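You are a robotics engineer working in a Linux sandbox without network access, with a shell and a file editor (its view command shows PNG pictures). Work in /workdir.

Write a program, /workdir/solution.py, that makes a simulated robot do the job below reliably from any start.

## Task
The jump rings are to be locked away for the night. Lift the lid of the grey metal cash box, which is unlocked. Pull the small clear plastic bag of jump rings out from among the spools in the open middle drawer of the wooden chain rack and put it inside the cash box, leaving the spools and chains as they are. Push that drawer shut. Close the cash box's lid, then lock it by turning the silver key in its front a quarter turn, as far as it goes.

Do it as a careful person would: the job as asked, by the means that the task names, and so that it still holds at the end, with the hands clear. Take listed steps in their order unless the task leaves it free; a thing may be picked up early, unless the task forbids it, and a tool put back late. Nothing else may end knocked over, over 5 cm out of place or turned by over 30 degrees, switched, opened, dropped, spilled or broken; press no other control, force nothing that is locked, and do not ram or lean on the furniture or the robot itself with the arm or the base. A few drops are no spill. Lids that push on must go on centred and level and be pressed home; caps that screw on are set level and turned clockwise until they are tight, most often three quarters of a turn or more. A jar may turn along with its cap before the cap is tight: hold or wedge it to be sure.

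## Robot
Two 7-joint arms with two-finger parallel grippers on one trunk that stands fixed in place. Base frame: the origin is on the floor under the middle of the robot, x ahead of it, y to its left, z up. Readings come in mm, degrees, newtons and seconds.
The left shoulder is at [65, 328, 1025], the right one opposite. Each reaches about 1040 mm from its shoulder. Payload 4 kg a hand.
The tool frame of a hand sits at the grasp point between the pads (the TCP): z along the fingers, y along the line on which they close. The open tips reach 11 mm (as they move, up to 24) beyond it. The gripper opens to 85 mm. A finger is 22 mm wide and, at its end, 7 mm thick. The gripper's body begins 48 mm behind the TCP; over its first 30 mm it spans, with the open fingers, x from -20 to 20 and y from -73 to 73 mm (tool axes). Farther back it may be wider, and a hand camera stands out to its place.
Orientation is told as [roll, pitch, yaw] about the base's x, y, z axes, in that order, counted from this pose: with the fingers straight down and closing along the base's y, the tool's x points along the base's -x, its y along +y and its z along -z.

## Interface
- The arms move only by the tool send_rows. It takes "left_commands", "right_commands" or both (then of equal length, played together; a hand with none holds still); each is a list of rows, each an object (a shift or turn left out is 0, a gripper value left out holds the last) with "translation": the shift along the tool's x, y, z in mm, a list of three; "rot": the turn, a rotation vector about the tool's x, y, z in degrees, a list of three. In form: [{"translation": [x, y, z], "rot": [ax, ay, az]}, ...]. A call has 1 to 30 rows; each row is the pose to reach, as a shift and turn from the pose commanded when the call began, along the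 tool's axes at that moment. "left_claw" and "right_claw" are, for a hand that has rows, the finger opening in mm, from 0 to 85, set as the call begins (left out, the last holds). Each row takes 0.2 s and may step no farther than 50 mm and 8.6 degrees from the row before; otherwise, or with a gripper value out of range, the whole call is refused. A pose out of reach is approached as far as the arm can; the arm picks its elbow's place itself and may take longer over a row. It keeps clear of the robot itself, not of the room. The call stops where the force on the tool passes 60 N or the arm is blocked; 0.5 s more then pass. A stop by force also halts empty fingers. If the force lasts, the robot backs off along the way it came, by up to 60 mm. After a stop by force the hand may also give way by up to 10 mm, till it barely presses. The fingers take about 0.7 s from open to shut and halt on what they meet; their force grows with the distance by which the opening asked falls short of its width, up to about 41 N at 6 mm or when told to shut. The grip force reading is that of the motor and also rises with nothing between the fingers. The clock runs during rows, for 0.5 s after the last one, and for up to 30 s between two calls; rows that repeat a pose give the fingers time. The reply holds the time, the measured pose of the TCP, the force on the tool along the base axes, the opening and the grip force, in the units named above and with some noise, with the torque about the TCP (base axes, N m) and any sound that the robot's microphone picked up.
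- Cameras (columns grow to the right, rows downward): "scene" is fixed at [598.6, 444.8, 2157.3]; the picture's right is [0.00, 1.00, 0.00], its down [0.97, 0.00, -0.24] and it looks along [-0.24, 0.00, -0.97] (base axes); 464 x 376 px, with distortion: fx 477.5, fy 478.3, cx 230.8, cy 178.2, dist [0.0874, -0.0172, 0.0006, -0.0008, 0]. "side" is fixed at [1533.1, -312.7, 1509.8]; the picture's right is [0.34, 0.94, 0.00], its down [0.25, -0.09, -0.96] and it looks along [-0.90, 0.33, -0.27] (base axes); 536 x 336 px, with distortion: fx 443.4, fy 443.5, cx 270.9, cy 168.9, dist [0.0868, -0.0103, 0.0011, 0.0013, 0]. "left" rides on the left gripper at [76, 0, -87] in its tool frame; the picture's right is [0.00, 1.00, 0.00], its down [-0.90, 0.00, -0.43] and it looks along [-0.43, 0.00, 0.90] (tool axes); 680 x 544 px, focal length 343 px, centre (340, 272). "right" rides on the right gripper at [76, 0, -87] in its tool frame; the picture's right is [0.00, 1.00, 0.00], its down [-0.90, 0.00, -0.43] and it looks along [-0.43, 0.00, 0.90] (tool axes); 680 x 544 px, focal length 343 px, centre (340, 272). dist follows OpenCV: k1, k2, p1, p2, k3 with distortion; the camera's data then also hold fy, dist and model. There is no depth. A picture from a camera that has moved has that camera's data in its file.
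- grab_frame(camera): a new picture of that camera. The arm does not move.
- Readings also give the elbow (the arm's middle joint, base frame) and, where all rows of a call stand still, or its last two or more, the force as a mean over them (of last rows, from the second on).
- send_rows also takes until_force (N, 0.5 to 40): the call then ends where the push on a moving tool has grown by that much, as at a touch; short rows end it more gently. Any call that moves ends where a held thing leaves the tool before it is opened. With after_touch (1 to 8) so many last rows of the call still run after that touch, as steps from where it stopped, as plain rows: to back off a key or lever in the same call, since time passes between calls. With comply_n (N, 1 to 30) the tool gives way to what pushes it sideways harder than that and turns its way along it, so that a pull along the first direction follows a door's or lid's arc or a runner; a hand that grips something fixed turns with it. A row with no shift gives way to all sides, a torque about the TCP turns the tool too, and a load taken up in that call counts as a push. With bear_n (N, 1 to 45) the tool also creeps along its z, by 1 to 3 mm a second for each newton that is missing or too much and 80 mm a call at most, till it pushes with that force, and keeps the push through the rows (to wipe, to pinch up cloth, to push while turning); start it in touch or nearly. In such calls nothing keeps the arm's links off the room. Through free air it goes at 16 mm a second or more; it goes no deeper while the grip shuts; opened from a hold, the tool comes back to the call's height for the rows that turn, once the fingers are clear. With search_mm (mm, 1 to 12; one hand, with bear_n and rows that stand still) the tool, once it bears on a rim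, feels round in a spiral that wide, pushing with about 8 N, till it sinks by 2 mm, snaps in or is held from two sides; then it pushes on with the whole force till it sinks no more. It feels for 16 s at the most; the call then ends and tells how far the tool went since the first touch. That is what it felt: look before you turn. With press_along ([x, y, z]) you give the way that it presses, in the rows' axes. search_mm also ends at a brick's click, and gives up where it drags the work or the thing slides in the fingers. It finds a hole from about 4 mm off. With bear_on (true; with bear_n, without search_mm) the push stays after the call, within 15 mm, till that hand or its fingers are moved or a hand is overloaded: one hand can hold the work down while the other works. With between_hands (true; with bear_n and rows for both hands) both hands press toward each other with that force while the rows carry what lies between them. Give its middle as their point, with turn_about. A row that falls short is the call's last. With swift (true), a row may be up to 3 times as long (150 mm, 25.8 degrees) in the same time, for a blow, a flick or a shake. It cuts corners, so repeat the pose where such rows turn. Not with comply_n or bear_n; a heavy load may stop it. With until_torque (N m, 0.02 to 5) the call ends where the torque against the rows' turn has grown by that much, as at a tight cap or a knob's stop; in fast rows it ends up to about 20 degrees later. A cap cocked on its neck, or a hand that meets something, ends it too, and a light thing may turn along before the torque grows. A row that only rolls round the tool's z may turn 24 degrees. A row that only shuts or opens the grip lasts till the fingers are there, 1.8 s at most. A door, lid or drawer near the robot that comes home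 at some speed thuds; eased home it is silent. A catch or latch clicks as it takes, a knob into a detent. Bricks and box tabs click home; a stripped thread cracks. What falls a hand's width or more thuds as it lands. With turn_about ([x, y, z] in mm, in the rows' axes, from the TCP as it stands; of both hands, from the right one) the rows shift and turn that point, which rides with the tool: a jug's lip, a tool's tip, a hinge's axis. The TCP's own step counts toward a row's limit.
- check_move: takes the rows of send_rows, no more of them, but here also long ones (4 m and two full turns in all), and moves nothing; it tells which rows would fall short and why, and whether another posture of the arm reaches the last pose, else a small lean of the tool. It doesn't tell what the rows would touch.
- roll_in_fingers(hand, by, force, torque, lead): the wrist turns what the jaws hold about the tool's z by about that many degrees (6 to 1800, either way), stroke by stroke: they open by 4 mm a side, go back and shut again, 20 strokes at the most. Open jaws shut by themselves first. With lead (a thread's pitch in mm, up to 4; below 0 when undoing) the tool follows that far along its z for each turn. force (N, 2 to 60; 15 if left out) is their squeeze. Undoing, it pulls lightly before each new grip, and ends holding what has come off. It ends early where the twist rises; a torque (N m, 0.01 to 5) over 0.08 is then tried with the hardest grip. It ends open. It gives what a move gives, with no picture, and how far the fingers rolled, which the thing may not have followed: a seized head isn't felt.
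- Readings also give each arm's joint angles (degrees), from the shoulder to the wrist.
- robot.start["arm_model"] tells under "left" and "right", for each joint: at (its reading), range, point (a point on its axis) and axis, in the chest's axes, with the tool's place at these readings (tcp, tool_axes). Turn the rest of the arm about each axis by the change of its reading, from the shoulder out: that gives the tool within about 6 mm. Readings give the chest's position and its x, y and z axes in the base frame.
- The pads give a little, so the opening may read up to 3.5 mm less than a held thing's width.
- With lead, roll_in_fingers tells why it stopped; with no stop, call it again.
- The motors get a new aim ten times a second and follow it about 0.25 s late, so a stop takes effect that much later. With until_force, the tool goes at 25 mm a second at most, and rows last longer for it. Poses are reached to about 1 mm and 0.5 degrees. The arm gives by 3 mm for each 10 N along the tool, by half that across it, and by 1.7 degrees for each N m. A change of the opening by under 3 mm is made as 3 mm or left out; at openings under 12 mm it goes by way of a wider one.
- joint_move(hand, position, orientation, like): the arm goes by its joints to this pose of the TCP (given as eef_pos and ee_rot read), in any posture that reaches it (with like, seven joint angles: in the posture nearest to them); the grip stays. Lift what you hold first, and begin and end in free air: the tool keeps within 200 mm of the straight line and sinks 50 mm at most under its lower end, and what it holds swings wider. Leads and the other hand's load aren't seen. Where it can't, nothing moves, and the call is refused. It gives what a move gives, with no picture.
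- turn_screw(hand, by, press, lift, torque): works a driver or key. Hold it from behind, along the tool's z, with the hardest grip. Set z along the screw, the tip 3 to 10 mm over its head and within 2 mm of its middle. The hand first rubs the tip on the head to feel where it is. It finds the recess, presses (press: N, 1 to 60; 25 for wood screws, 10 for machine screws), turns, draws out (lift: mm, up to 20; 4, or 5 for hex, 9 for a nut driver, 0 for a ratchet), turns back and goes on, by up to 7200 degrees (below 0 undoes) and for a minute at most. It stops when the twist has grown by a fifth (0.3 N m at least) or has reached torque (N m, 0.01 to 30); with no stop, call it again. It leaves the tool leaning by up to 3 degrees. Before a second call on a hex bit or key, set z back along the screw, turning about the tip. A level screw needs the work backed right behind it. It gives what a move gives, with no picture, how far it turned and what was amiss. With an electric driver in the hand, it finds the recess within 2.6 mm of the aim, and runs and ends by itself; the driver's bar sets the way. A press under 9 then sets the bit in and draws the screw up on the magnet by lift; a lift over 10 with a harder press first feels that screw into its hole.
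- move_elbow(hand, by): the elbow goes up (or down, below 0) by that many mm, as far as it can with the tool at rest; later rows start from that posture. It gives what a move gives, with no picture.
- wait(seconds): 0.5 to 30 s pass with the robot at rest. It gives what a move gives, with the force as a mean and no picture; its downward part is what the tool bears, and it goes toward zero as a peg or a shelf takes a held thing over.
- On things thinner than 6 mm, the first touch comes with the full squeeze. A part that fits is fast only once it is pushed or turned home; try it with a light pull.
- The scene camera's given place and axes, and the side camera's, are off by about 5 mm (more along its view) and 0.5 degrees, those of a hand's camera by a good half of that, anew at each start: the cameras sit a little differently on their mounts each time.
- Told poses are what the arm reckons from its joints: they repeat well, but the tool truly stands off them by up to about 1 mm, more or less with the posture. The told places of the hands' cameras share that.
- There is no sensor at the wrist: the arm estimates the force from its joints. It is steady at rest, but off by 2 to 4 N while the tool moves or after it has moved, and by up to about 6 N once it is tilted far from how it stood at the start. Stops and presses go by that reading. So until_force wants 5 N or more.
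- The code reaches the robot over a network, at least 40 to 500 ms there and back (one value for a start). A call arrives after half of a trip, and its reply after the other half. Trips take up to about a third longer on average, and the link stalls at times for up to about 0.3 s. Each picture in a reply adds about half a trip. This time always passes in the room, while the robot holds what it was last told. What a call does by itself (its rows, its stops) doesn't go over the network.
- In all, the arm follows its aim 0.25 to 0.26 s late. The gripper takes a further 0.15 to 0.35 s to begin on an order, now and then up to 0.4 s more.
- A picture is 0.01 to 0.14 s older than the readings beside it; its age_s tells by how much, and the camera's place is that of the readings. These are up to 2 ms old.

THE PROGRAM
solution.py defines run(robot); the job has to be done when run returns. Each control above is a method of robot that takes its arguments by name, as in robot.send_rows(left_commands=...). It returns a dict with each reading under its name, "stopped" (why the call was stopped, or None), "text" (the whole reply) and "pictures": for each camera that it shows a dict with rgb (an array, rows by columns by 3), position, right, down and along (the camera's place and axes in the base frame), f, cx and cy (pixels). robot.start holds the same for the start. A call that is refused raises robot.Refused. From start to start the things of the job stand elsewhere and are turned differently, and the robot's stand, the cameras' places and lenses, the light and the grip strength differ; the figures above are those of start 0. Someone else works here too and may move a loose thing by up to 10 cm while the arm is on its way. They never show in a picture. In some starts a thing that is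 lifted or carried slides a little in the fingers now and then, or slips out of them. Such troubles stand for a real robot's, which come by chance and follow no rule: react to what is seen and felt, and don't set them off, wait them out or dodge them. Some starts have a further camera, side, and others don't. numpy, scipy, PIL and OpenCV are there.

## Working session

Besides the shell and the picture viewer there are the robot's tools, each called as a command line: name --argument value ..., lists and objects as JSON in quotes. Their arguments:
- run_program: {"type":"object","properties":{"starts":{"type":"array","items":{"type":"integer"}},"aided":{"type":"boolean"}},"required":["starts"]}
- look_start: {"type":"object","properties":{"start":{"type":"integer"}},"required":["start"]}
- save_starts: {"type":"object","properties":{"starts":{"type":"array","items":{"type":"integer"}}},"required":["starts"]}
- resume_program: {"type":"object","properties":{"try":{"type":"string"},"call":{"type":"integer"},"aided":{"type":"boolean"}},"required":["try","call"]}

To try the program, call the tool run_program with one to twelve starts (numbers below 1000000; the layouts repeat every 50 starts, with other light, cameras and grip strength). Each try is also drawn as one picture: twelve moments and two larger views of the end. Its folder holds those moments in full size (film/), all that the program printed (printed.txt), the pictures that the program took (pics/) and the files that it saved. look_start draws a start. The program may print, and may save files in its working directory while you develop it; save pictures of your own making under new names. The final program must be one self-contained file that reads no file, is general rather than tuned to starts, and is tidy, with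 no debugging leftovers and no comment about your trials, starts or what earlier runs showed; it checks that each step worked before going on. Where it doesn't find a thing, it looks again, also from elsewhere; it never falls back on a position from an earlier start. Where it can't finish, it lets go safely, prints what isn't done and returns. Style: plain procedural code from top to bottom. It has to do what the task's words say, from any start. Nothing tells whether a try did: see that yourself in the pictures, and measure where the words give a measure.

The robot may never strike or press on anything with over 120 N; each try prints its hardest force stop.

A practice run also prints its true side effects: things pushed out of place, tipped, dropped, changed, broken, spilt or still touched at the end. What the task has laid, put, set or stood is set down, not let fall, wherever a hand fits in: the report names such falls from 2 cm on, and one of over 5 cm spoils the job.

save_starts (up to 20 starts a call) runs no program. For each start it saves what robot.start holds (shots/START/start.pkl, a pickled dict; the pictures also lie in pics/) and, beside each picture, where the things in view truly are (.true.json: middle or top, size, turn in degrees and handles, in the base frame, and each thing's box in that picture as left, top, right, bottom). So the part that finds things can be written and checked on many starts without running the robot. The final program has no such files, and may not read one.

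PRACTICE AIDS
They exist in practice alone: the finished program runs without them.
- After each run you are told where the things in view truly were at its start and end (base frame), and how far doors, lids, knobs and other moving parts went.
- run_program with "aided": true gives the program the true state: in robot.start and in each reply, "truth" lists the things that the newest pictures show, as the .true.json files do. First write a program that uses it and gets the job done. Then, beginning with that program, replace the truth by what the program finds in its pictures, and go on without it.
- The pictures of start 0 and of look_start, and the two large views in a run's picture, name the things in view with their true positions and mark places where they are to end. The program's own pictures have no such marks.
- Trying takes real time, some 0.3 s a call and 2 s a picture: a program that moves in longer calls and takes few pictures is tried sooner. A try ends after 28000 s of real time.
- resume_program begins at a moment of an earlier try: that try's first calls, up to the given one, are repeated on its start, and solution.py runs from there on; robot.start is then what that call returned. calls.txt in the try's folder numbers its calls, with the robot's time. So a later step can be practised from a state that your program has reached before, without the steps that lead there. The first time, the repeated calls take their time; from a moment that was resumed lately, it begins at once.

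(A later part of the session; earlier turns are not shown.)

View /workdir/v/a.png

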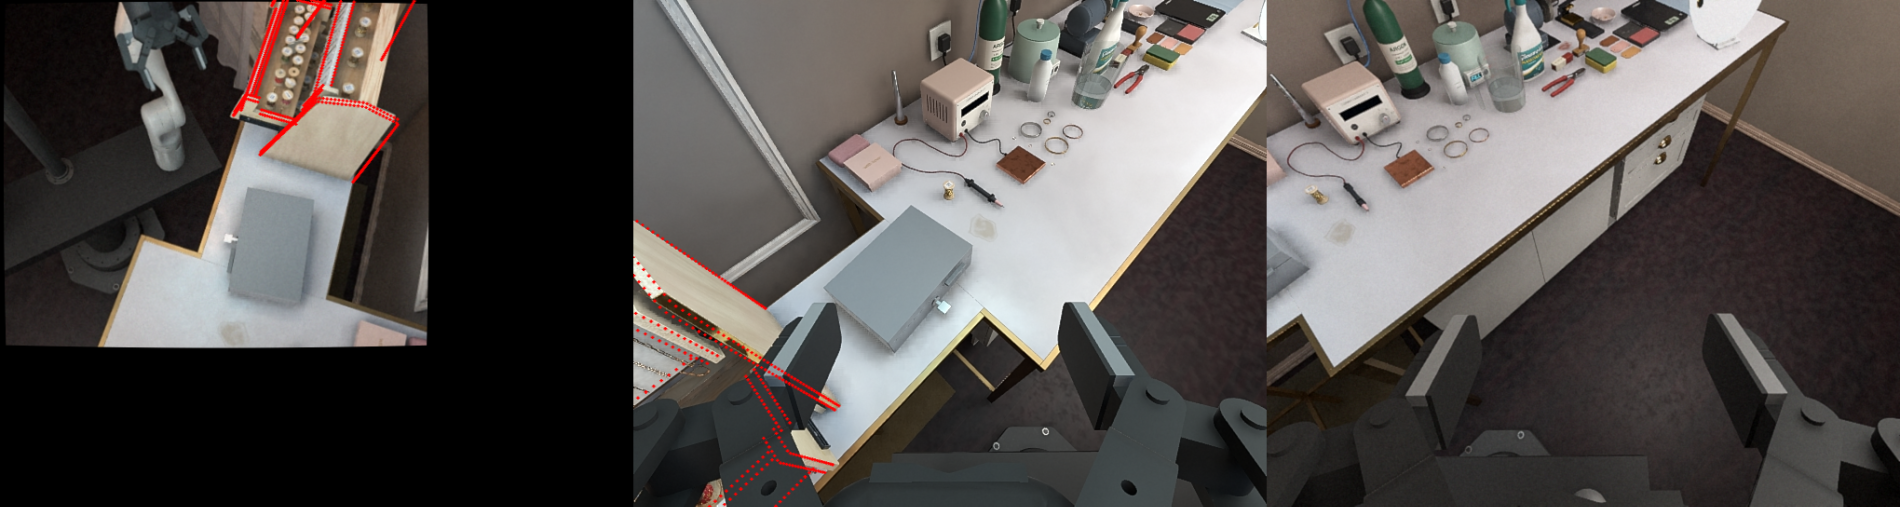

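```bash
cd /workdir; wc -l src/*; cat src/a_base.py src/b_arm.py
```

```text
   70 src/a_base.py
  199 src/b_arm.py
  189 src/c_vision.py
  108 src/d_paths.py
  127 src/e_job.py
   37 src/x_log.py
   26 src/y_truth.py
  756 total
"""Lock the bag of jump rings away in the cash box.

Lengths are in mm and angles in degrees. A pose is a pair (position, rotation matrix).
Box frame: on the table under the key, x into the box, y to the left.
Rack frame: on the table under the open drawer, x into the rack, y to the left.
"""
import itertools

import cv2
import numpy as np
from scipy.spatial.transform import Rotation

HANDS = ('left', 'right')
DOWN = np.diag([-1.0, 1.0, -1.0])
TABLE = 940.0
PARK = np.array([0.0, -35.0, 0.0, 65.0, 0.0, 95.0, 0.0])

HINGE = np.array([169.0, 0.0, 54.0])
LID_OPEN = 105.0
LIP_Y = -60.0
LIP_EDGE = (-9.0, 57.0)
RIM_EDGE = (4.0, 55.0)
KEY_HEAD = np.array([-23.0, 0.0, 30.0])
DRAWER_TRAVEL = 125.0
BAG_WIDTH, BAG_HEIGHT = 42.0, 63.0
BLURS = np.array([1.0, 1.6, 2.6, 4.2, 7.0, 11.0, 18.0])

world = {}


class GiveUp(Exception):
    """A step can't be finished."""


# ---------------------------------------------------------------- geometry

def turn(axis, degrees):
    return Rotation.from_rotvec(np.radians(degrees) * np.eye(3)['xyz'.index(axis)]).as_matrix()


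def aim(heading, tilt, roll=0.0):
    """Tool axes that point down, tilted forward along the heading, with the camera on top at roll 0."""
    return turn('z', heading) @ turn('y', -tilt) @ turn('z', 180) @ DOWN @ turn('z', roll)


def tip_length(opening):
    """How far the finger tips reach beyond the TCP."""
    return 24 + 57.15 * (np.sqrt(1 - (opening / 114.3 - 0.103) ** 2) - 0.9947)


def frame(place):
    """The pose of a thing that stands on the table at (x, y, yaw)."""
    return np.array([place[0], place[1], TABLE]), turn('z', place[2])


def placed(place, poses):
    """Poses in a thing's frame, told in the base frame."""
    origin, axes = frame(place)
    return [(origin + axes @ np.asarray(p, float), axes @ R) for p, R in poses]


def subdivide(start, poses, step, swing):
    """Poses along the way, at most a step and a swing apart."""
    out = []
    for (p, R), (q, Q) in zip([start] + poses, poses):
        spin = Rotation.from_matrix(R.T @ Q).as_rotvec()
        n = int(np.ceil(max(1, np.linalg.norm(q - p) / step, np.degrees(np.linalg.norm(spin)) / swing)))
        out += [(p + (q - p) * k, R @ Rotation.from_rotvec(spin * k).as_matrix()) for k in np.arange(1, n + 1) / n]
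    return out


# ---------------------------------------------------------------- the arms

def tool_pose(hand, reading=None):
    reading = reading or world['reading']
    R = Rotation.from_euler('xyz', reading[hand + '_ee_rot'], degrees=True).as_matrix() @ DOWN
    return np.array(reading[hand + '_eef_pos'], float), R


def joints(hand):
    return np.array(world['reading'][hand + '_joint angles'], float)


def opening(hand):
    return world['reading'][hand + '_width']


def forward(hand, q):
    """Joint points, joint axes, TCP and tool axes for a stack of postures."""
    model = world['model'][hand]
    R = np.tile(np.eye(3), (len(q), 1, 1))
    shift = np.tile(np.array(world['reading']['chest position'], float), (len(q), 1))
    points, axes = [], []
    for i, (point, axis) in enumerate(zip(np.array(model['point']), np.array(model['axis']))):
        points.append(R @ point + shift)
        axes.append(R @ axis)
        R = R @ Rotation.from_rotvec(np.outer(np.radians(q[:, i] - model['at'][i]), axis)).as_matrix()
        shift = points[-1] - R @ point
    return np.stack(points, 1), np.stack(axes, 1), R @ model['tcp'] + shift, R @ np.array(model['tool_axes']).T


def solve(hand, q, pose, rounds):
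    """Move a stack of postures to a pose with the least joint motion; also gives how far each falls short."""
    low, high = np.array(world['model'][hand]['range']).T
    for _ in range(rounds):
        points, axes, p, R = forward(hand, q)
        error = np.hstack([pose[0] - p, 300 * Rotation.from_matrix(pose[1] @ R.transpose(0, 2, 1)).as_rotvec()])
        J = np.concatenate([np.cross(axes, p[:, None] - points), 300 * axes], 2)
        step = (J @ np.linalg.solve(J.transpose(0, 2, 1) @ J + 25 * np.eye(6), error[..., None]))[..., 0]
        step /= np.maximum(1, np.abs(step).max(1, keepdims=True) / 0.4)
        q = np.clip(q + np.degrees(step), low, high)
    return q, np.linalg.norm(error, axis=1)


def arm_balls(hand, q, fingers):
    """Balls (centres, radii) that cover the arm from above the shoulder on."""
    points, _, p, R = forward(hand, q)
    shoulder, elbow, wrist = points[:, 1], points[:, 3], points[:, 5]
    links = [shoulder + (elbow - shoulder) * k for k in (0.35, 0.55, 0.8, 1)]
    links += [elbow + (wrist - elbow) * k for k in (0.25, 0.5, 0.75, 1)]
    tool = [(0, 0, -260, 50), (0, 0, -210, 46), (0, 0, -160, 46), (0, 0, -115, 38),
            (80, 0, -97, 28), (58, 0, -185, 32), (-50, 0, -125, 20)]
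    if fingers:
        tool += [(0, 45, -55, 30), (0, -45, -55, 30), (0, 30, -5, 25), (0, -30, -5, 25), (0, 0, 10, 20)]
        tool += [(*corner, 10) for corner in world.get('held', ())]
    tool = np.array(tool, float)
    centres = np.concatenate([np.stack(links, 1), p[:, None] + tool[:, :3] @ R.transpose(0, 2, 1)], 1)
    return centres, np.r_[np.full(len(links), 55.0), tool[:, 3]]


def blocks(moving):
    """What the arms must keep off, as (pose, low corner, high corner), but for the part that is being moved."""
    base = (np.zeros(3), np.eye(3))
    out = [(base, (-2000, -2000, 0), (2000, 2000, TABLE - 15)), (base, (-70, -45, 0), (60, 45, 1620)),
           (base, (-70, -75, 1480), (110, 75, 1620))]
    if 'rack' in world:
        rack = frame(world['rack'])
        shut = DRAWER_TRAVEL - world['rack'][3] * (moving != 'drawer')
        out += [(rack, (75, -205, 0), (330, 205, 250)), (rack, (100, -205, 250), (330, 205, 395)),
                (rack, (20, -205, 0), (75, 205, 110)), (rack, (shut - 60, -187, 105), (110, 187, 185)),
                (rack, (shut - 35, -187, 185), (shut - 19, 187, 230)),
                (rack, (shut - 50, 170, 185), (shut - 10, 187, 240)),
                (rack, (shut - 50, -187, 185), (shut - 10, -170, 240)),
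                (rack, (30, 205, 0), (330, 480, 480)), (rack, (-2000, 480, 0), (330, 2000, 2000)),
                (rack, (380, -2000, 0), (2000, 2000, 2000))]
    if 'box' in world:
        box = frame(world['box'])
        out += [(box, (0, -125, 0), (4, 125, 54)), (box, (165, -125, 0), (169, 125, 54)),
                (box, (0, -125, 0), (169, -121, 54)), (box, (0, 121, 0), (169, 125, 54))]
        if moving != 'lid':
            hinge, = placed(world['box'], [(HINGE, turn('y', world['box'][3]))])
            out.append((hinge, (-178, -125, 0), (0, 125, 29)))
    return out


def clearance(hand, q, fingers=False, moving=None):
    """The least distance from the arm to the room and to the other arm, for each posture."""
    centres, radii = arm_balls(hand, q, fingers)
    other = HANDS[hand == 'left']
    others, other_radii = arm_balls(other, PARK[None], True)
    gaps = [(np.linalg.norm(centres[:, :, None] - others[0], axis=3) - other_radii).min(2) - 25]
    for (origin, axes), low, high in blocks(moving):
        local = (centres - origin) @ axes
        gaps.append(np.linalg.norm(local - np.clip(local, low, high), axis=2))
    return (np.min(gaps, 0) - radii).min(1)


def rate(hand, path, moving=None, onward=False):
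    """The best posture in which to begin a path, or onward the present one, and its cost."""
    low, high = np.array(world['model'][hand]['range']).T
    shoulder = forward(hand, PARK[None])[0][0, 1]
    dx, dy, _ = path[0][0] - 200 * path[0][1][:, 2] - shoulder
    upright = np.array([np.degrees(np.arctan2(dy, dx)) * (1 if hand == 'right' else -1), 10, 0, 90, 0, 45, 0])
    scatter = np.random.default_rng(0).uniform(-1, 1, (40, 7)) * (70, 45, 70, 35, 80, 70, 110)
    seeds = joints(hand)[None] if onward else upright + scatter * np.linspace(0, 1.3, 40)[:, None]
    first, short = solve(hand, np.clip(seeds, low, high), path[0], 22)
    track = [first]
    for pose in subdivide(path[0], path[1:], 45, 14):
        q, miss = solve(hand, track[-1], pose, 3)
        track.append(q)
        short = np.maximum(short, miss)
    track = np.array(track)
    room = clearance(hand, track.reshape(-1, 7), moving=moving).reshape(track.shape[:2]).min(0)
    slack = np.minimum(track - low, high - track).min(0)
    cost = 50 * short + 60 * (np.maximum(0, 1 - slack / (40, 30, 40, 20, 40, 20, 40)) ** 2).sum(1)
    cost += np.maximum(0, 35 - room) ** 2 / 15 + 400 * (room < 0)
    cost += np.abs(first - upright)[:, [0, 2, 4]] @ (0.05, 0.1, 0.04)
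    cost += np.abs(np.diff(track, axis=0)).max((0, 2), initial=0) / 3
    return first[cost.argmin()], cost.min()


def plan(path_of, options, hands=HANDS, moving=None, onward=False):
    """Choose the hand, option and posture that suit a path best. Options are (extra cost, arguments)."""
    best = (400, None)
    for extra, option in sorted(options, key=lambda o: o[0]):
        for hand in hands:
            if extra < best[0]:
                q, cost = rate(hand, path_of(*option), moving, onward)
                cost += 8 * (hand != world.get('busy', hand))
                if cost + extra < best[0]:
                    best = (cost + extra, (hand, option, q))
    if best[1] is None:
        raise GiveUp('it is out of reach')
    return best[1]


def travel(hand, goal):
    """Go through free air to a posture, by the clearest of many routes; tells whether it came to no stop."""
    start = joints(hand)
    detours = np.random.default_rng(0).uniform(-1, 1, (80, 7)) * (20, 30, 20, 30, 15, 35, 0) - (0, 15, 0, 0, 0, 0, 0)
    vias = (start + goal) / 2 + detours * np.linspace(0, 1.3, 80)[:, None]
    vias = np.clip(vias, *(np.array(world['model'][hand]['range']) + (5, -5)).T)
    lines = np.concatenate([np.linspace(start, vias, 12), np.linspace(vias, goal, 12)])
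    room = np.minimum(clearance(hand, lines.reshape(-1, 7), fingers=True).reshape(24, -1), 50)
    choice = np.argmax(room.min(0) + room.mean(0) - np.linspace(0, 8, 80) - 5 * (np.arange(80) > 0))
    route = [start, vias[choice], goal] if choice else [start, goal]
    return all(np.abs(b - a).max() < 2 or joint_leg(hand, a, b, 3) for a, b in zip(route, route[1:]))


def joint_leg(hand, a, b, splits):
    """One straight move in joint space, in halves where the robot refuses it whole."""
    robot = world['robot']
    _, _, p, R = forward(hand, b[None])
    angles = Rotation.from_matrix(R[0] @ DOWN).as_euler('xyz', degrees=True)
    try:
        world['reading'] = robot.joint_move(hand=hand, position=p[0].tolist(), orientation=angles.tolist(),
                                            like=b.tolist())
    except robot.Refused:
        if not splits:
            raise GiveUp('the arm finds no way')
        return joint_leg(hand, a, (a + b) / 2, splits - 1) and joint_leg(hand, (a + b) / 2, b, splits - 1)
    return not world['reading']['stopped']


def move(hand, poses, claw=None, step=35.0, swing=7.0, **limits):
    """Follow poses in straight lines; tells whether the hand got to the last one."""
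    way = subdivide(tool_pose(hand), poses, step, swing)
    while way:
        p, R = tool_pose(hand)
        rows = [{'translation': (R.T @ (q - p)).tolist(),
                 'rot': Rotation.from_matrix(R.T @ Q).as_rotvec(degrees=True).tolist()} for q, Q in way[:30]]
        order = {hand + '_commands': rows, **limits}
        if claw is not None:
            order[hand + '_claw'], claw = claw, None
        world['reading'] = world['robot'].send_rows(**order)
        done = len(rows)
        if world['reading']['stopped']:
            if 'held' in world or 'left the tool' not in world['reading']['text']:
                return False
            done = 1 + int(np.argmin([np.linalg.norm(q - tool_pose(hand)[0]) for q, _ in way[:30]]))
        way = subdivide(tool_pose(hand), way[done:], 45, 8.4)
    return np.linalg.norm(tool_pose(hand)[0] - poses[-1][0]) < 6


def grip(hand, claw):
    move(hand, [tool_pose(hand)], claw)
    return opening(hand)


def stand_by(path_of, options, hands=HANDS, moving=None):
    """Bring the hand that suits a path best to the path's first pose, with the other arm parked."""
    hand, option, posture = plan(path_of, options, hands, moving)
    if world.get('busy', hand) != hand and not travel(world['busy'], PARK):
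        raise GiveUp('an arm was stopped on its way')
    world['busy'] = hand
    if not travel(hand, posture) and 'held' not in world:
        raise GiveUp('an arm was stopped on its way')
    return hand, option
```

```bash
cd /workdir; cat src/c_vision.py src/d_paths.py
```

```text
# ---------------------------------------------------------------- matching outlines in pictures

def as_view(reading, camera, masked=True):
    """A picture without distortion, its camera, and its edges as doubled-angle fields at several blurs."""
    picture = reading['pictures'][camera]
    lens = np.array([[picture['f'], 0, picture['cx']], [0, picture.get('fy', picture['f']), picture['cy']], [0, 0, 1]])
    rgb = np.ascontiguousarray(picture['rgb'])
    eye, axes = np.array(picture['position'], float), np.array([picture[k] for k in ('right', 'down', 'along')])
    clear = np.ones(rgb.shape[:2], np.uint8)
    if 'dist' in picture:
        rgb, clear = (cv2.undistort(image, lens, np.array(picture['dist'])) for image in (rgb, clear))
    if camera in HANDS and masked:
        p, R = tool_pose(camera, reading)
        eye += R @ world['mount'][camera]
        v, u = np.indices(clear.shape)
        rays = np.dstack([u, v, clear]) @ np.linalg.inv(lens).T @ axes @ R
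        start = (eye - p) @ R
        hits = start + rays * ((12 - start[0]) / np.minimum(rays[..., :1], -1e-3))
        gap = reading[camera + '_width']
        aside, back = np.abs(hits[..., 1]) - gap / 2, tip_length(gap) + 1 - hits[..., 2]
        clear[(back > 0) & (aside > -gap / 7 - 1) & (aside < 12 + 2.5 * np.maximum(0, back - 22)) | (back > 58)] = 0
    clear = cv2.erode(clear, np.ones((7, 7)), borderValue=0)
    tone = cv2.GaussianBlur(np.sqrt(rgb * np.float32(255)), (0, 0), 1.0)
    dx, dy = cv2.Sobel(tone, -1, 1, 0), cv2.Sobel(tone, -1, 0, 1)
    thin = cv2.Canny(dx.astype(np.int16), dy.astype(np.int16), 6, 12, L2gradient=True) > 0
    doubled = np.dstack([(dy * dy - dx * dx).mean(2), -2 * (dx * dy).mean(2)])
    size = np.linalg.norm(doubled, axis=2) + 1e-3
    field = doubled * (thin * clear / (size + 16 * np.sqrt(size)))[..., None]
    fields = [np.dstack([cv2.GaussianBlur(field, (0, 0), blur) * blur * 2.5, clear]).astype(np.float32)
              for blur in BLURS]
    busy = cv2.GaussianBlur(np.sqrt(size), (0, 0), 2) / tone.mean(2).clip(30)
    warmth = np.log((tone[..., 0] + 5) / (tone[..., 2] + 5))
    grey = np.clip(1.5 - busy / 0.12, 0, 1) * np.clip(1.5 - warmth / 0.06, 0, 1) * clear
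    return {'rgb': rgb, 'eye': eye, 'rays': lens @ axes, 'f': picture['f'], 'fields': fields, 'grey': grey}


def grab(camera):
    """The present readings, with a new picture."""
    return {**world['reading'], 'pictures': world['robot'].grab_frame(camera=camera)['pictures']}


def pixels(view, points):
    """Where points lie in a picture, and how far in front of its camera."""
    seen = (points - view['eye']) @ view['rays'].T
    return seen[..., :2] / np.maximum(seen[..., 2:], 1), seen[..., 2:]


def read(image, spots):
    """An image's values at a stack of rows of pixels; nought outside it."""
    return cv2.remap(image, spots.astype(np.float32), None, cv2.INTER_LINEAR)


def lines(segments, spacing):
    """Points along edges (from, to, the normals of the two faces that meet there), with direction and normals."""
    rows = []
    for a, b, *normals in np.array(segments, float):
        n = max(1, round(np.linalg.norm(b - a) / spacing))
        rows += [(a + (b - a) * (i + 0.5) / n, (b - a) / np.linalg.norm(b - a), *normals) for i in range(n)]
    return np.array(rows, np.float32)


def cuboid(low, high, faces):
    """The edges round the named faces of a cuboid; capitals stand for the high sides."""
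    out = []
    for (i, j), m, n in itertools.product(((1, 2), (0, 2), (0, 1)), (0, 1), (0, 1)):
        normals = [np.eye(3)[k] * (2 * side - 1) for k, side in ((i, m), (j, n)) if ('xyz', 'XYZ')[side][k] in faces]
        if normals:
            a, b = np.array(low, float), np.array(high, float)
            a[i] = b[i] = (low, high)[m][i]
            a[j] = b[j] = (low, high)[n][j]
            out.append((a, b, normals[0], normals[-1]))
    return out


def match(view, parts, blur):
    """For stacked poses of parts (outline, origins, axes): how much of the outline meets edges, how much is in view."""
    met = shown = 0
    for outline, origins, axes in parts:
        rays = (view['rays'] @ axes).transpose(0, 2, 1).astype(np.float32)
        offsets = outline[:, 0] - ((view['eye'] - origins)[:, None] @ axes).astype(np.float32)
        seen, along = offsets @ rays, outline[:, 1] @ rays
        depth = np.maximum(seen[..., 2:], 1)
        spots = seen[..., :2] / depth
        du, dv = np.moveaxis(along[..., :2] - spots * along[..., 2:], 2, 0)
        level = np.abs(np.log(BLURS * np.median(depth[::50]) / blur / view['f'])).argmin()
        cos, sin, clear = np.moveaxis(read(view['fields'][level], spots), 2, 0)
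        facing = np.minimum(*(np.einsum('hnk,nk->hn', offsets, outline[:, k]) for k in (2, 3))) < 0
        agreement = (cos * (du * du - dv * dv) + 2 * sin * du * dv) / (du * du + dv * dv + 1e-6)
        met += (np.clip(agreement, -0.3, 0.8) * facing).sum(1)
        shown += (clear * facing).sum(1)
    return met, shown


def search(score, guess, spread, units, blur, count=2000):
    """The values within a spread that score best, from coarse to fine; units are the changes that move things 1 mm."""
    random = np.random.default_rng(0)
    units = np.array(units) * (np.array(spread) > 0)
    tries = guess + spread * random.uniform(-1, 1, (count, len(guess)))
    tries[0] = guess
    while True:
        marks = np.concatenate([score(batch, blur) for batch in np.array_split(tries, len(tries) // 4000 + 1)])
        best = tries[np.argsort(-marks)[:max(25, len(tries) // 40)]]
        if blur < 0.2:
            return best[:5].mean(0)
        blur *= 0.7
        tries = np.repeat(best, 16, 0)
        tries = np.vstack([best, tries + 0.8 * blur * units * random.standard_normal(tries.shape)])


def calibrate(hand, readings):
    """How far a hand's camera truly sits from its told place, by the grey backs of the open pads."""
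    views = [(as_view(reading, hand, masked=False), tool_pose(hand, reading)) for reading in readings]
    backs = lines([edge for y in (-49.5, 44.5) for edge in cuboid((0, y, -25.7), (11, y + 5, 8.4), 'X')], 1.5)

    def score(shifts, blur):
        return sum(match(view, [(backs, p - shifts @ R.T, np.tile(R, (len(shifts), 1, 1)))], blur)[0]
                   for view, (p, R) in views)
    return search(score, np.zeros(3), np.array([8, 8, 11]), (1, 1, 1), 0.8, 12000)


# ---------------------------------------------------------------- the cash box

def turns(axis, degrees):
    return Rotation.from_rotvec(np.outer(degrees, np.eye(3)['xyz'.index(axis)]), degrees=True).as_matrix()


def box_parts(values, spacing):
    """The outlines of body, lid and key for a stack of (x, y, z, yaw, lid angle, key angle)."""
    shut = np.median(values[:, 4]) < 10
    body = cuboid((1, -124.5, 0.5), (169.5, 124.5, 53.5), 'xXyY' if shut else 'xyYZ')
    lid = cuboid((-168, -124.5, 1.5), (0, 124.5, 28), 'xXyYZ' if shut else 'xyYzZ')
    lid += cuboid((-177.5, -88, 3), (-168, -32, 8), 'xz')
    if not shut:
        body += cuboid((4, -121.5, 0), (166.5, 121.5, 53.5), 'Z') + cuboid((166.5, -121.5, 3.5), (169, 121.5, 53.5), 'x')
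        lid += cuboid((-165, -121.5, 1.5), (-3, 121.5, 25), 'z')
    key = cuboid((-9.5, -10.3, -1.5), (9.5, 10.3, 1.5), 'zZ')
    origins, axes = values[:, :3], turns('z', values[:, 3])
    return [(lines(body, spacing), origins, axes),
            (lines(lid, spacing), origins + axes @ HINGE, axes @ turns('y', values[:, 4])),
            (lines(key, spacing / 2), origins + axes @ KEY_HEAD, axes @ turns('x', 90 - values[:, 5]))]


def fit(views, parts_of, guess, spread, blur, count=2000, weigh=None):
    """The place of a thing that suits some views best, and the share of its outline in view that meets edges."""
    def score(values, blur):
        parts = parts_of(values, np.clip(3 * blur, 6, 40))
        return sum(match(view, parts, blur)[0] * (weigh(view, values) if weigh else 1) for view in views)
    values = search(score, np.array(guess, float), np.array(spread), (1, 1, 1, 0.45, 0.4, 3)[:len(guess)], blur, count)
    met, shown = np.sum([match(view, parts_of(values[None], 4), 1.0) for view in views], 0)[:, 0]
    return values, met / max(shown, 100)


def greyness(view, values, points):
    """How plain and grey a picture is at points of a thing, for a stack of places."""
    spots, _ = pixels(view, values[:, None, :3] + np.array(points) @ turns('z', values[:, 3]).transpose(0, 2, 1))
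    return read(view['grey'], spots).mean(1)


def grey_lid(view, values):
    return greyness(view, values, [(x, y, 82) for x in (30, 85, 140) for y in (-90, -30, 30, 90)])


# ---------------------------------------------------------------- the chain rack

def board(profile, near, far):
    """The edges of a pair of side boards, whose profile (x, z) runs clockwise, between two distances from the middle."""
    out = []
    for (x, z), (u, w) in zip(profile, profile[1:]):
        for y, outward in ((near, -1), (far, 1), (-near, 1), (-far, -1)):
            out.append(((x, y, z), (u, y, w), (z - w, 0, u - x), (0, outward, 0)))
    return out


def rails(places):
    """Edges that run across the rack at (x, z)."""
    return [((x, -170, z), (x, 170, z), (-1, 0, 0), (0, 0, 1)) for x, z in places]


def rack_parts(values, spacing):
    """The outlines of the rack and its middle drawer for a stack of (x, y, z, yaw, how far the drawer is out)."""
    rack = board([(25, 0), (116, 350), (208, 380), (286, 352), (286, 0)], 200, 209)
    rack += board([(95, 260), (120, 366)], 175, 187) + rails([(111, 268), (136, 357)])
    drawer = board([(-64, 140), (-39, 242), (-5, 242)], 175, 187) + board([(0, 189), (95, 189)], 175, 187)
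    drawer += rails([(-49.5, 144), (-28.5, 230.5), (-19, 229.5)])
    origins, axes = values[:, :3], turns('z', values[:, 3])
    return [(lines(rack, 2 * spacing), origins, axes),
            (lines(drawer, 1.5 * spacing), origins + axes[..., 0] * (DRAWER_TRAVEL - values[:, 4:]), axes)]

# ---------------------------------------------------------------- paths of the hand

def view_path(place, target, distance, heading, tilt):
    """A pose from which the hand's camera has a thing's point in the clear part of its picture."""
    R = aim(heading, tilt)
    camera = np.array(target) - distance * aim(heading, tilt - 14)[:, 2]
    return placed(place, [(camera - R @ (76, 0, -87), R)])


def lid_pose(angle, slant, edge, depth, gap):
    """The lower pad against an edge of the lid, its tip a depth beyond; slant is the tool's tilt to the lid."""
    R = aim(0, slant - angle, 90)
    contact = HINGE + turn('y', angle) @ (np.array([edge[0], LIP_Y, edge[1]]) - HINGE)
    upward = turn('y', angle - slant)[:, 0]
    return contact + upward * gap / 2 - R[:, 2] * (tip_length(gap) - depth), R


def lift_path(last_tilt):
    """Hover, stand before the lip, slip a finger under it, raise the lid past its balance and draw back."""
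    path = [lid_pose(0, 50, (-50, 150), 8, 50), lid_pose(0, 50, (-28, 62), 8, 50),
            lid_pose(0, 50, (-20, 53.5), 8, 50), lid_pose(0, 50, (-8.5, 53.5), 8, 50)]
    path += [lid_pose(a, a + np.interp(a, (20, 90), (50, last_tilt)), (-8.5, 57), 8.5, 50) for a in range(0, 91, 3)]
    return placed(world['box'], path + [(path[-1][0] + (-110, 0, 15), path[-1][1])])


def pinch_path(tilt, ahead, depth, roll):
    """Hover, stand over the bag, lower the pads round its top edge, draw it out and lift it clear."""
    heading = world['bag'][3]
    R = aim(heading, tilt, roll)
    corner = world['bag'][:3] + turn('z', heading) @ (ahead, 0, -depth)
    tcp = corner + 11 * R[:, 0] - 24 * R[:, 2]
    drawn = aim(heading, tilt + 9 * (tilt > 45), roll)
    back = turn('z', heading)[:, 0] * (-25 if tilt < 45 else -70)
    return [(tcp + back + (0, 0, 90), drawn), (tcp + back / 5 + (0, 0, depth + 14), R), (tcp, R),
            (tcp + 24 * (R - drawn)[:, 2] + (0, 0, 56), drawn), (tcp + back + (0, 0, 125), drawn)]


def lay_path(heading, lean, tilt, aside):
    """Hover, bring the leaning bag down till it all but meets the box's floor, and draw back."""
    R = turn('z', heading) @ turn('x', lean) @ aim(0, tilt)
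    corners = world['held'] @ R.T
    knuckles = [R @ (x, y, -55) for x in (-25, 25) for y in (-62, 62) if R[2, 1] * y < 0]
    span = np.vstack([corners, knuckles])[:, :2]
    tcp = np.array([*((85, aside) - (span.min(0) + span.max(0)) / 2), 5 - corners[:, 2].min()])
    away = -14 * R[:, 2] + (0, 0, 8)
    return placed(world['box'], [(tcp - 70 * R[:, 2] + (0, 0, 90), R), (tcp + (0, 0, 40), R), (tcp, R),
                                 (tcp + away, R), (tcp - 50 * R[:, 2] + (0, 0, 110), R)])


def carry_path(hand, back, *option):
    """From over the drawer, along the rack's front and round its corner, on to the path that lays the bag down."""
    (p, R), path = tool_pose(hand), lay_path(*option)
    origin, axes = frame(world['rack'])
    here, there = (p - origin) @ axes, (path[0][0] - origin) @ axes
    corner = origin + axes @ (here[0] - back, np.clip(there[1], -280, 280), here[2])
    spin = Rotation.from_matrix(R.T @ path[0][1]).as_rotvec()
    return [(p, R), (corner, R @ Rotation.from_rotvec(0.4 * spin).as_matrix())] + path


def push_path(side, heading, tilt):
    """Hover, stand before a cheek of the drawer, push it nearly and then fully home, and draw back."""
    R = aim(heading, tilt, 90)
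    shut = DRAWER_TRAVEL - world['rack'][3]
    stops = ((shut - 75, 70), (shut - 20, 0), (DRAWER_TRAVEL - 22, 0), (DRAWER_TRAVEL + 8, 0), (0, 70))
    return placed(world['rack'], [(np.array([x - 50, side * 177, 195 + z]) - 24 * R[:, 2], R) for x, z in stops])


def lower_paths(slant):
    """The stages of closing the lid: it is pinched at its front wall, then handed over to the lower finger."""
    def along(angles, slants, edge, depths, gap, n):
        return [lid_pose(a, s, edge, d, gap) for a, s, d in zip(*(np.linspace(*e, n) for e in (angles, slants, depths)))]

    stages = [[lid_pose(LID_OPEN, slant, (-25, 55), -90, 16)],
              [lid_pose(LID_OPEN, slant, RIM_EDGE, -28, 16)],
              [lid_pose(LID_OPEN, slant, RIM_EDGE, 15, 16)],
              along((LID_OPEN, 65), (slant, 147), RIM_EDGE, (15, 15), 16, 15),
              along((62, 62), (142, 134), RIM_EDGE, (18, 14), 24, 3),
              along((57, 55), (126, 100), RIM_EDGE, (19, 9), 44, 7) + along((51, 27), (97, 80), RIM_EDGE, (9, 8), 44, 7),
              along((24, 4), (74, 54), LIP_EDGE, (7.5, 7.5), 44, 14) + along((3, -1.5), (53, 48.5), LIP_EDGE, (7.5, 7.5), 44, 16),
              [lid_pose(0, 50, (-28, 54), 7.5, 44), lid_pose(0, 50, (-50, 150), 7.5, 44)]]
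    return [placed(world['box'], stage) for stage in stages]


def key_path(first, last, depth, tilt):
    """Hover, stand off the key, take its head between the pads, swing it through, and draw back."""
    path = []
    for angle, back in [(first / 2, 135), (first, 40)] + [(a, 0) for a in np.linspace(first, last, 15)] \
            + [(last, 30), (last / 2, 135)]:
        R = turn('x', angle) @ aim(0, tilt)
        path.append((KEY_HEAD - R[:, 2] * (24 - depth + back), R))
    return placed(world['box'], path)


VIEWS = [(abs(heading) / 6 + abs(tilt - 45) / 3, (heading, tilt))
         for heading in (0, -25, 25, -50, 50) for tilt in (30, 45, 60)]
LIFTS = [(0, (50,)), (4, (62,)), (10, (72,))]
PINCHES = [(0, (30, -10, 15, 0)), (8, (40, -5, 13, 0)), (40, (50, 10, 10, 0)), (80, (58, 18, 8, 8))]
LAYS = [(extra + abs(aside) / 10, (heading * side, 42 * side, tilt, aside))
        for extra, heading, tilt in ((0, 0, 5), (2, 30, 30), (3, 0, 30), (3, 30, 5), (3, -30, 5), (5, 55, 30),
                                     (10, 0, 42), (20, -20, 40), (20, 10, 52))
        for side in (-1, 1) for aside in (0, -35, 35)]
CARRIES = [(extra + back / 4, (back, *option)) for extra, option in LAYS for back in (0, 70, 150)]
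PUSHES = [(abs(heading) / 2 + (70 - tilt) / 4 + 4 * (side > 0), (side, heading, tilt))
          for side in (-1, 1) for heading in (0, -20, 20) for tilt in (70, 50, 30)]
LOWERS = [(0, (155,)), (3, (163,)), (8, (170,)), (8, (148,))]
TURNS = [(0, (30,)), (6, (20,)), (6, (42,)), (15, (10,))]
```

```bash
cd /workdir; cat src/e_job.py src/x_log.py src/y_truth.py dev.py
```

```text
# ---------------------------------------------------------------- the steps

def park_arms():
    """Draw both hands back from the bench and fold the arms, cameras on top."""
    for hand in HANDS:
        p, R = tool_pose(hand)
        move(hand, [(p + (-80, 0, 80), R)])
        if not joint_leg(hand, joints(hand), PARK, 3):
            raise GiveUp('an arm was stopped on its way')


def inspect_box(hands=HANDS):
    hand, _ = stand_by(lambda *o: view_path(world['box'], (85, 0, 60), 360, *o), VIEWS, hands)
    look_box(hand, 'over')
    return hand


def open_lid():
    for _ in range(3):
        inspect_box()
        if world['box'][3] > 95:
            return
        hand, option = stand_by(lift_path, LIFTS, moving='lid')
        move(hand, lift_path(*option)[1:2], claw=50)
        look_box(hand, 'lip')
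        path = lift_path(*option)
        move(hand, path[1:4], step=10)
        move(hand, path[4:], step=25)
    raise GiveUp('the lid stays down')


def stow_bag():
    def pair(heading, tilt):
        return [view_path(world['rack'], (30, 0, 200), 290, heading + turned, tilt)[0] for turned in (-12, 12)]
    hand, option = stand_by(pair, VIEWS)
    look_rack(hand, 'over')
    move(hand, pair(*option)[1:])
    look_rack(hand, 'over2')
    hand, option = stand_by(pinch_path, PINCHES)
    grip(hand, 22)
    look_rack(hand, 'hover')
    move(hand, pinch_path(*option)[1:2])
    look_rack(hand, 'near')
    path = pinch_path(*option)
    move(hand, path[2:3], step=5, until_force=12)
    grip(hand, 0)
    p, R = tool_pose(hand)
    corners = [(x * BAG_WIDTH / 2, 0, -z * BAG_HEIGHT) for x in (-1, 1) for z in (0, 1)]
    world['held'] = (world['bag'][:3] + corners @ turn('z', world['bag'][3]).T - p) @ R
    move(hand, path[3:4], step=6)
    move(hand, path[4:], step=20)
    look_rack(hand, 'lifted')
    _, option, _ = plan(lambda *o: carry_path(hand, *o), CARRIES, (hand,), onward=True)
    move(hand, carry_path(hand, *option)[1:3], step=25, swing=5)
    look_box(hand, 'lay')
    path = lay_path(*option[1:])
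    move(hand, path[1:2], step=25)
    move(hand, path[2:3], step=5)
    del world['held']
    for claw in (12, 26):
        grip(hand, claw)
    look_box(hand, 'let')
    move(hand, path[3:], step=20)
    inspect_box()


def shut_drawer():
    hand, option = stand_by(push_path, PUSHES, moving='drawer')
    path = push_path(*option)
    move(hand, path[1:2], claw=0)
    look_rack(hand, 'push')
    move(hand, path[2:3], step=10)
    move(hand, path[3:4], step=4, until_force=15)
    move(hand, path[4:])
    world['rack'][3] = 0
    hand, _ = stand_by(lambda *o: view_path(world['rack'], (90, 0, 200), 330, *o), VIEWS, (hand,))
    look_rack(hand, 'shut')


def close_lid():
    inspect_box()
    hand, option = stand_by(lambda slant: sum(lower_paths(slant), []), LOWERS, moving='lid')
    move(hand, lower_paths(*option)[1], claw=34)
    look_box(hand, 'rim')
    stages = lower_paths(*option)
    move(hand, stages[1] + stages[2], step=10)
    grip(hand, 9)
    move(hand, stages[3])
    grip(hand, 24)
    move(hand, stages[4], step=10)
    grip(hand, 44)
    look_box(hand, 'rest', False)
    move(hand, stages[5], step=10)
    look_box(hand, 'half')
    stages = lower_paths(*option)
    move(hand, stages[6], step=10)
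    move(hand, stages[7], step=20)
    world['box'][3] = 0


def lock_box():
    for first, last, depth, claw in ((0, 42, 6, 34), (-22, 3, 10, 30)):
        hand, option = stand_by(lambda tilt: key_path(first, last, depth, tilt), TURNS)
        grip(hand, claw)
        look_box(hand, 'keyhover')
        move(hand, key_path(first, last, depth, *option)[1:2])
        look_box(hand, 'key')
        path = key_path(first, last, depth, *option)
        move(hand, path[1:3], step=10)
        grip(hand, 0)
        move(hand, path[3:-2])
        grip(hand, 30 if last > 20 else 20)
        move(hand, path[-2:])
    inspect_box()


def run(robot):
    world.update(robot=robot, reading=robot.start, model=robot.start['arm_model'])
    park_arms()
    survey()
    open_lid()
    stow_bag()
    shut_drawer()
    close_lid()
    lock_box()
    travel(world['busy'], PARK)

# ---- development overlay: logging
import pickle, time
np.set_printoptions(precision=1, suppress=True, linewidth=220)
_print = print
def note(*a):
    with open('log.txt', 'a') as f: _print(*a, file=f)
class Logged:
    def __init__(s, robot): s.r = robot; s.start = robot.start; s.Refused = robot.Refused; s.n = 0
    def __getattr__(s, name):
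        def call(**kw):
            h = kw.get('hand') or ('left' if 'left_commands' in kw else 'right')
            try: r = getattr(s.r, name)(**kw)
            except s.Refused as e:
                note('REFUSED', name, e); raise
            s.n += 1
            if name in ('send_rows', 'joint_move'):
                ex = [l[:200] for l in r['text'].split('\n') if not l.startswith(('left_', 'right_', 'clock', 'chest')) and 'joints allow' not in l]
                pred = ''
                if name == 'joint_move': pred = ' dq %.0f' % np.abs(np.array(kw['like']) - r[h + '_joint angles']).max()
                elif 'reading' in world:
                    p, R = tool_pose(h); q = joints(h)[None]
                    for row in kw[h + '_commands']: q, _ = solve(h, q, (p + R @ row['translation'], R @ Rotation.from_rotvec(row['rot'], degrees=True).as_matrix()), 3)
                    pred = ' dq %.0f' % np.abs(q[0] - r[h + '_joint angles']).max()
                note('%3d %s %s t%.0f' % (s.n, name[0], h[0], r['clock']), np.array(r[h + '_eef_pos']), 'F', np.array(r[h + '_contact_force']), 'w', r[h + '_width'], 'q', np.round(r[h + '_joint angles']).astype(int), pred, ex or '')
            return r
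        return call
_run, _plan = run, plan
def run(robot): _run(Logged(robot))
def plan(path_of, options, hands=HANDS, moving=None, onward=False):
    out = _plan(path_of, options, hands, moving, onward); note('PLAN', path_of.__name__, out[0], out[1], out[2].round()); return out
COUNT = [0]
def keep(reply, cam, tag):
    COUNT[0] += 1; name = '%02d_%s_%s' % (COUNT[0], cam, tag); p = dict(reply['pictures'][cam])
    cv2.imwrite(name + '.png', p.pop('rgb')[:, :, ::-1])
    pickle.dump((p, {k: v for k, v in reply.items() if k != 'pictures'}, {k: v for k, v in world.items() if k in ('box', 'rack', 'bag', 'held')}), open(name + '.pkl', 'wb'))
    return name

# ---- development overlay: true places instead of vision
def true_places(r, update=True):
    T = {t['name']: t for t in r['truth']}; out = []
    if 'cash box lid' in T:
        l = T['cash box lid']; yaw = np.degrees(np.arctan2(-l['axis'][0], l['axis'][1]))
        box = np.array([*(np.array(l['pivot']) - turn('z', yaw) @ HINGE)[:2], yaw, l['now']])
        if 'cash box key' in T:
            k = np.array(T['cash box key']['pivot']); d = l['pivot'] - k; box[2] = (yaw + np.degrees(np.arctan2(d[1], d[0]))) / 2; box[:2] = k[:2]; out += ['key', T['cash box key']['now']]
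        if update: world['box'] = box
        out += ['box', box]
    if 'middle chain drawer' in T:
        dr = T['middle chain drawer']; a = np.degrees(np.arctan2(-dr['axis'][1], -dr['axis'][0]))
        world['rack'] = np.array([*(dr['centre'] + np.array(dr['axis']) * (125 - dr['now']))[:2], a, dr['now']]); out += ['rack', world['rack']]
    if 'small bag of jump rings' in T:
        g = T['small bag of jump rings']; out += ['bag', g['centre'], g.get('yaw'), g.get('tilt'), g.get('foot_top_z')]
        if 'bag' not in world and 'rack' in world:
            o, A = frame(world['rack']); world['bag'] = np.r_[o + A @ (39.3, 40.7, 203), world['rack'][2] + 31]
    return out
def look(cam, tag, update=True):
    r = world['robot'].grab_frame(camera=cam); name = keep(r, cam, tag); note('   LOOK', name, *true_places(r, update))
def look_box(hand, tag, update=True): look(hand, 'box' + tag, update)
def look_rack(hand, tag): look(hand, 'rack' + tag)
def survey():
    true_places(world['robot'].start)
    for cam in ('scene', 'side', 'left', 'right'): look(cam, 'survey')
import re,sys,time,pickle,glob,os
exec(''.join(open('/workdir/src/'+f).read() for f in ('a_base.py','b_arm.py','c_vision.py','d_paths.py')))
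np.set_printoptions(precision=1,suppress=True,linewidth=220)
def loadpic(f):
    f=f[:-4]; c,r,w=pickle.load(open(f+'.pkl','rb')); cam=os.path.basename(f).split('_')[1]
    c=dict(c,rgb=cv2.imread(f+'.png')[:,:,::-1]); r=dict(r,pictures={cam:c})
    if cam in HANDS and cam+'_ee_rot' not in r:
        d=os.path.dirname(f); L=open(d+'/log.txt' if os.path.exists(d+'/log.txt') else d+'/printed.txt').read().split('\n')
        i=[k for k,l in enumerate(L) if 'LOOK '+os.path.basename(f) in l][0]
        m=[m for m in (re.match(r' *\d+ [sj] %s t\d+ \[(.*?)\] F .*? w (\S+)'%cam[0],l) for l in L[:i]) if m][-1]
        a=np.radians(25.47); C=np.array([[0,1,0],[-np.cos(a),0,-np.sin(a)],[-np.sin(a),0,np.cos(a)]])
        R=np.array([c[k] for k in ('right','down','along')]).T@C
        r[cam+'_eef_pos']=np.array(m[1].split(),float); r[cam+'_width']=float(m[2]); r[cam+'_ee_rot']=Rotation.from_matrix(R@DOWN).as_euler('xyz',degrees=True)
    return r,cam,w
def draw(view,parts,k=2):
    im=cv2.resize(view['rgb'][:,:,::-1],None,fx=k,fy=k,interpolation=cv2.INTER_CUBIC)
    for o,org,ax in parts:
        P=org[0]+o[:,0]@ax[0].T; rel=(P-view['eye'])@ax[0]; fac=np.minimum((rel*o[:,2]).sum(1),(rel*o[:,3]).sum(1))<0
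        for (u,v),ok in zip(pixels(view,P)[0],fac):
            if ok and abs(u)<2000 and abs(v)<2000: cv2.circle(im,(int(((u+.5)*k-.5)*8),int(((v+.5)*k-.5)*8)),9,(0,0,255),-1,cv2.LINE_AA,3)
    return im
def truebox(r):
    T={t['name']:t for t in r['truth']}
    if 'cash box lid' not in T: return None
    l=T['cash box lid']; yaw=np.degrees(np.arctan2(-l['axis'][0],l['axis'][1]))
    box=np.array([*(np.array(l['pivot'])-turn('z',yaw)@HINGE)[:2],yaw,l['now'],90.])
    if 'cash box key' in T:
        k=np.array(T['cash box key']['pivot']); d=l['pivot']-k; box[2]=(yaw+np.degrees(np.arctan2(d[1],d[0])))/2; box[:2]=k[:2]; box[4]=T['cash box key']['now']
    return np.r_[box[:2],TABLE,box[2:]]
_M={}
def mounts(run):
    f=run+'/mount.pkl'
    if not os.path.exists(f):
        pickle.dump({h:calibrate(h,[loadpic(glob.glob(run+'/*_%s_survey.png'%h)[0])[0]]) for h in HANDS},open(f,'wb'))
    world['mount']=pickle.load(open(f,'rb')); return world['mount']
def getview(f):
    mounts(os.path.dirname(f)); r,cam,w=loadpic(f); return as_view(r,cam),r,w
def sheet(ims,n,out='v/a.png'):
    H=max(i.shape[0] for i in ims);W=max(i.shape[1] for i in ims)
    ims=[np.pad(i,((0,H-i.shape[0]),(0,W-i.shape[1]),(0,0))) for i in ims]
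    while len(ims)%n: ims.append(ims[0]*0)
    im=np.vstack([np.hstack(ims[i:i+n]) for i in range(0,len(ims),n)]); k=min(1,1900/im.shape[1])
    cv2.imwrite(out,cv2.resize(im,None,fx=k,fy=k,interpolation=cv2.INTER_AREA))
def truerack(r,w):
    T={t['name']:t for t in r['truth']}; k=w['rack']
    return np.array([k[0],k[1],TABLE,k[2],T['middle chain drawer']['now'] if 'middle chain drawer' in T else k[3]])
```

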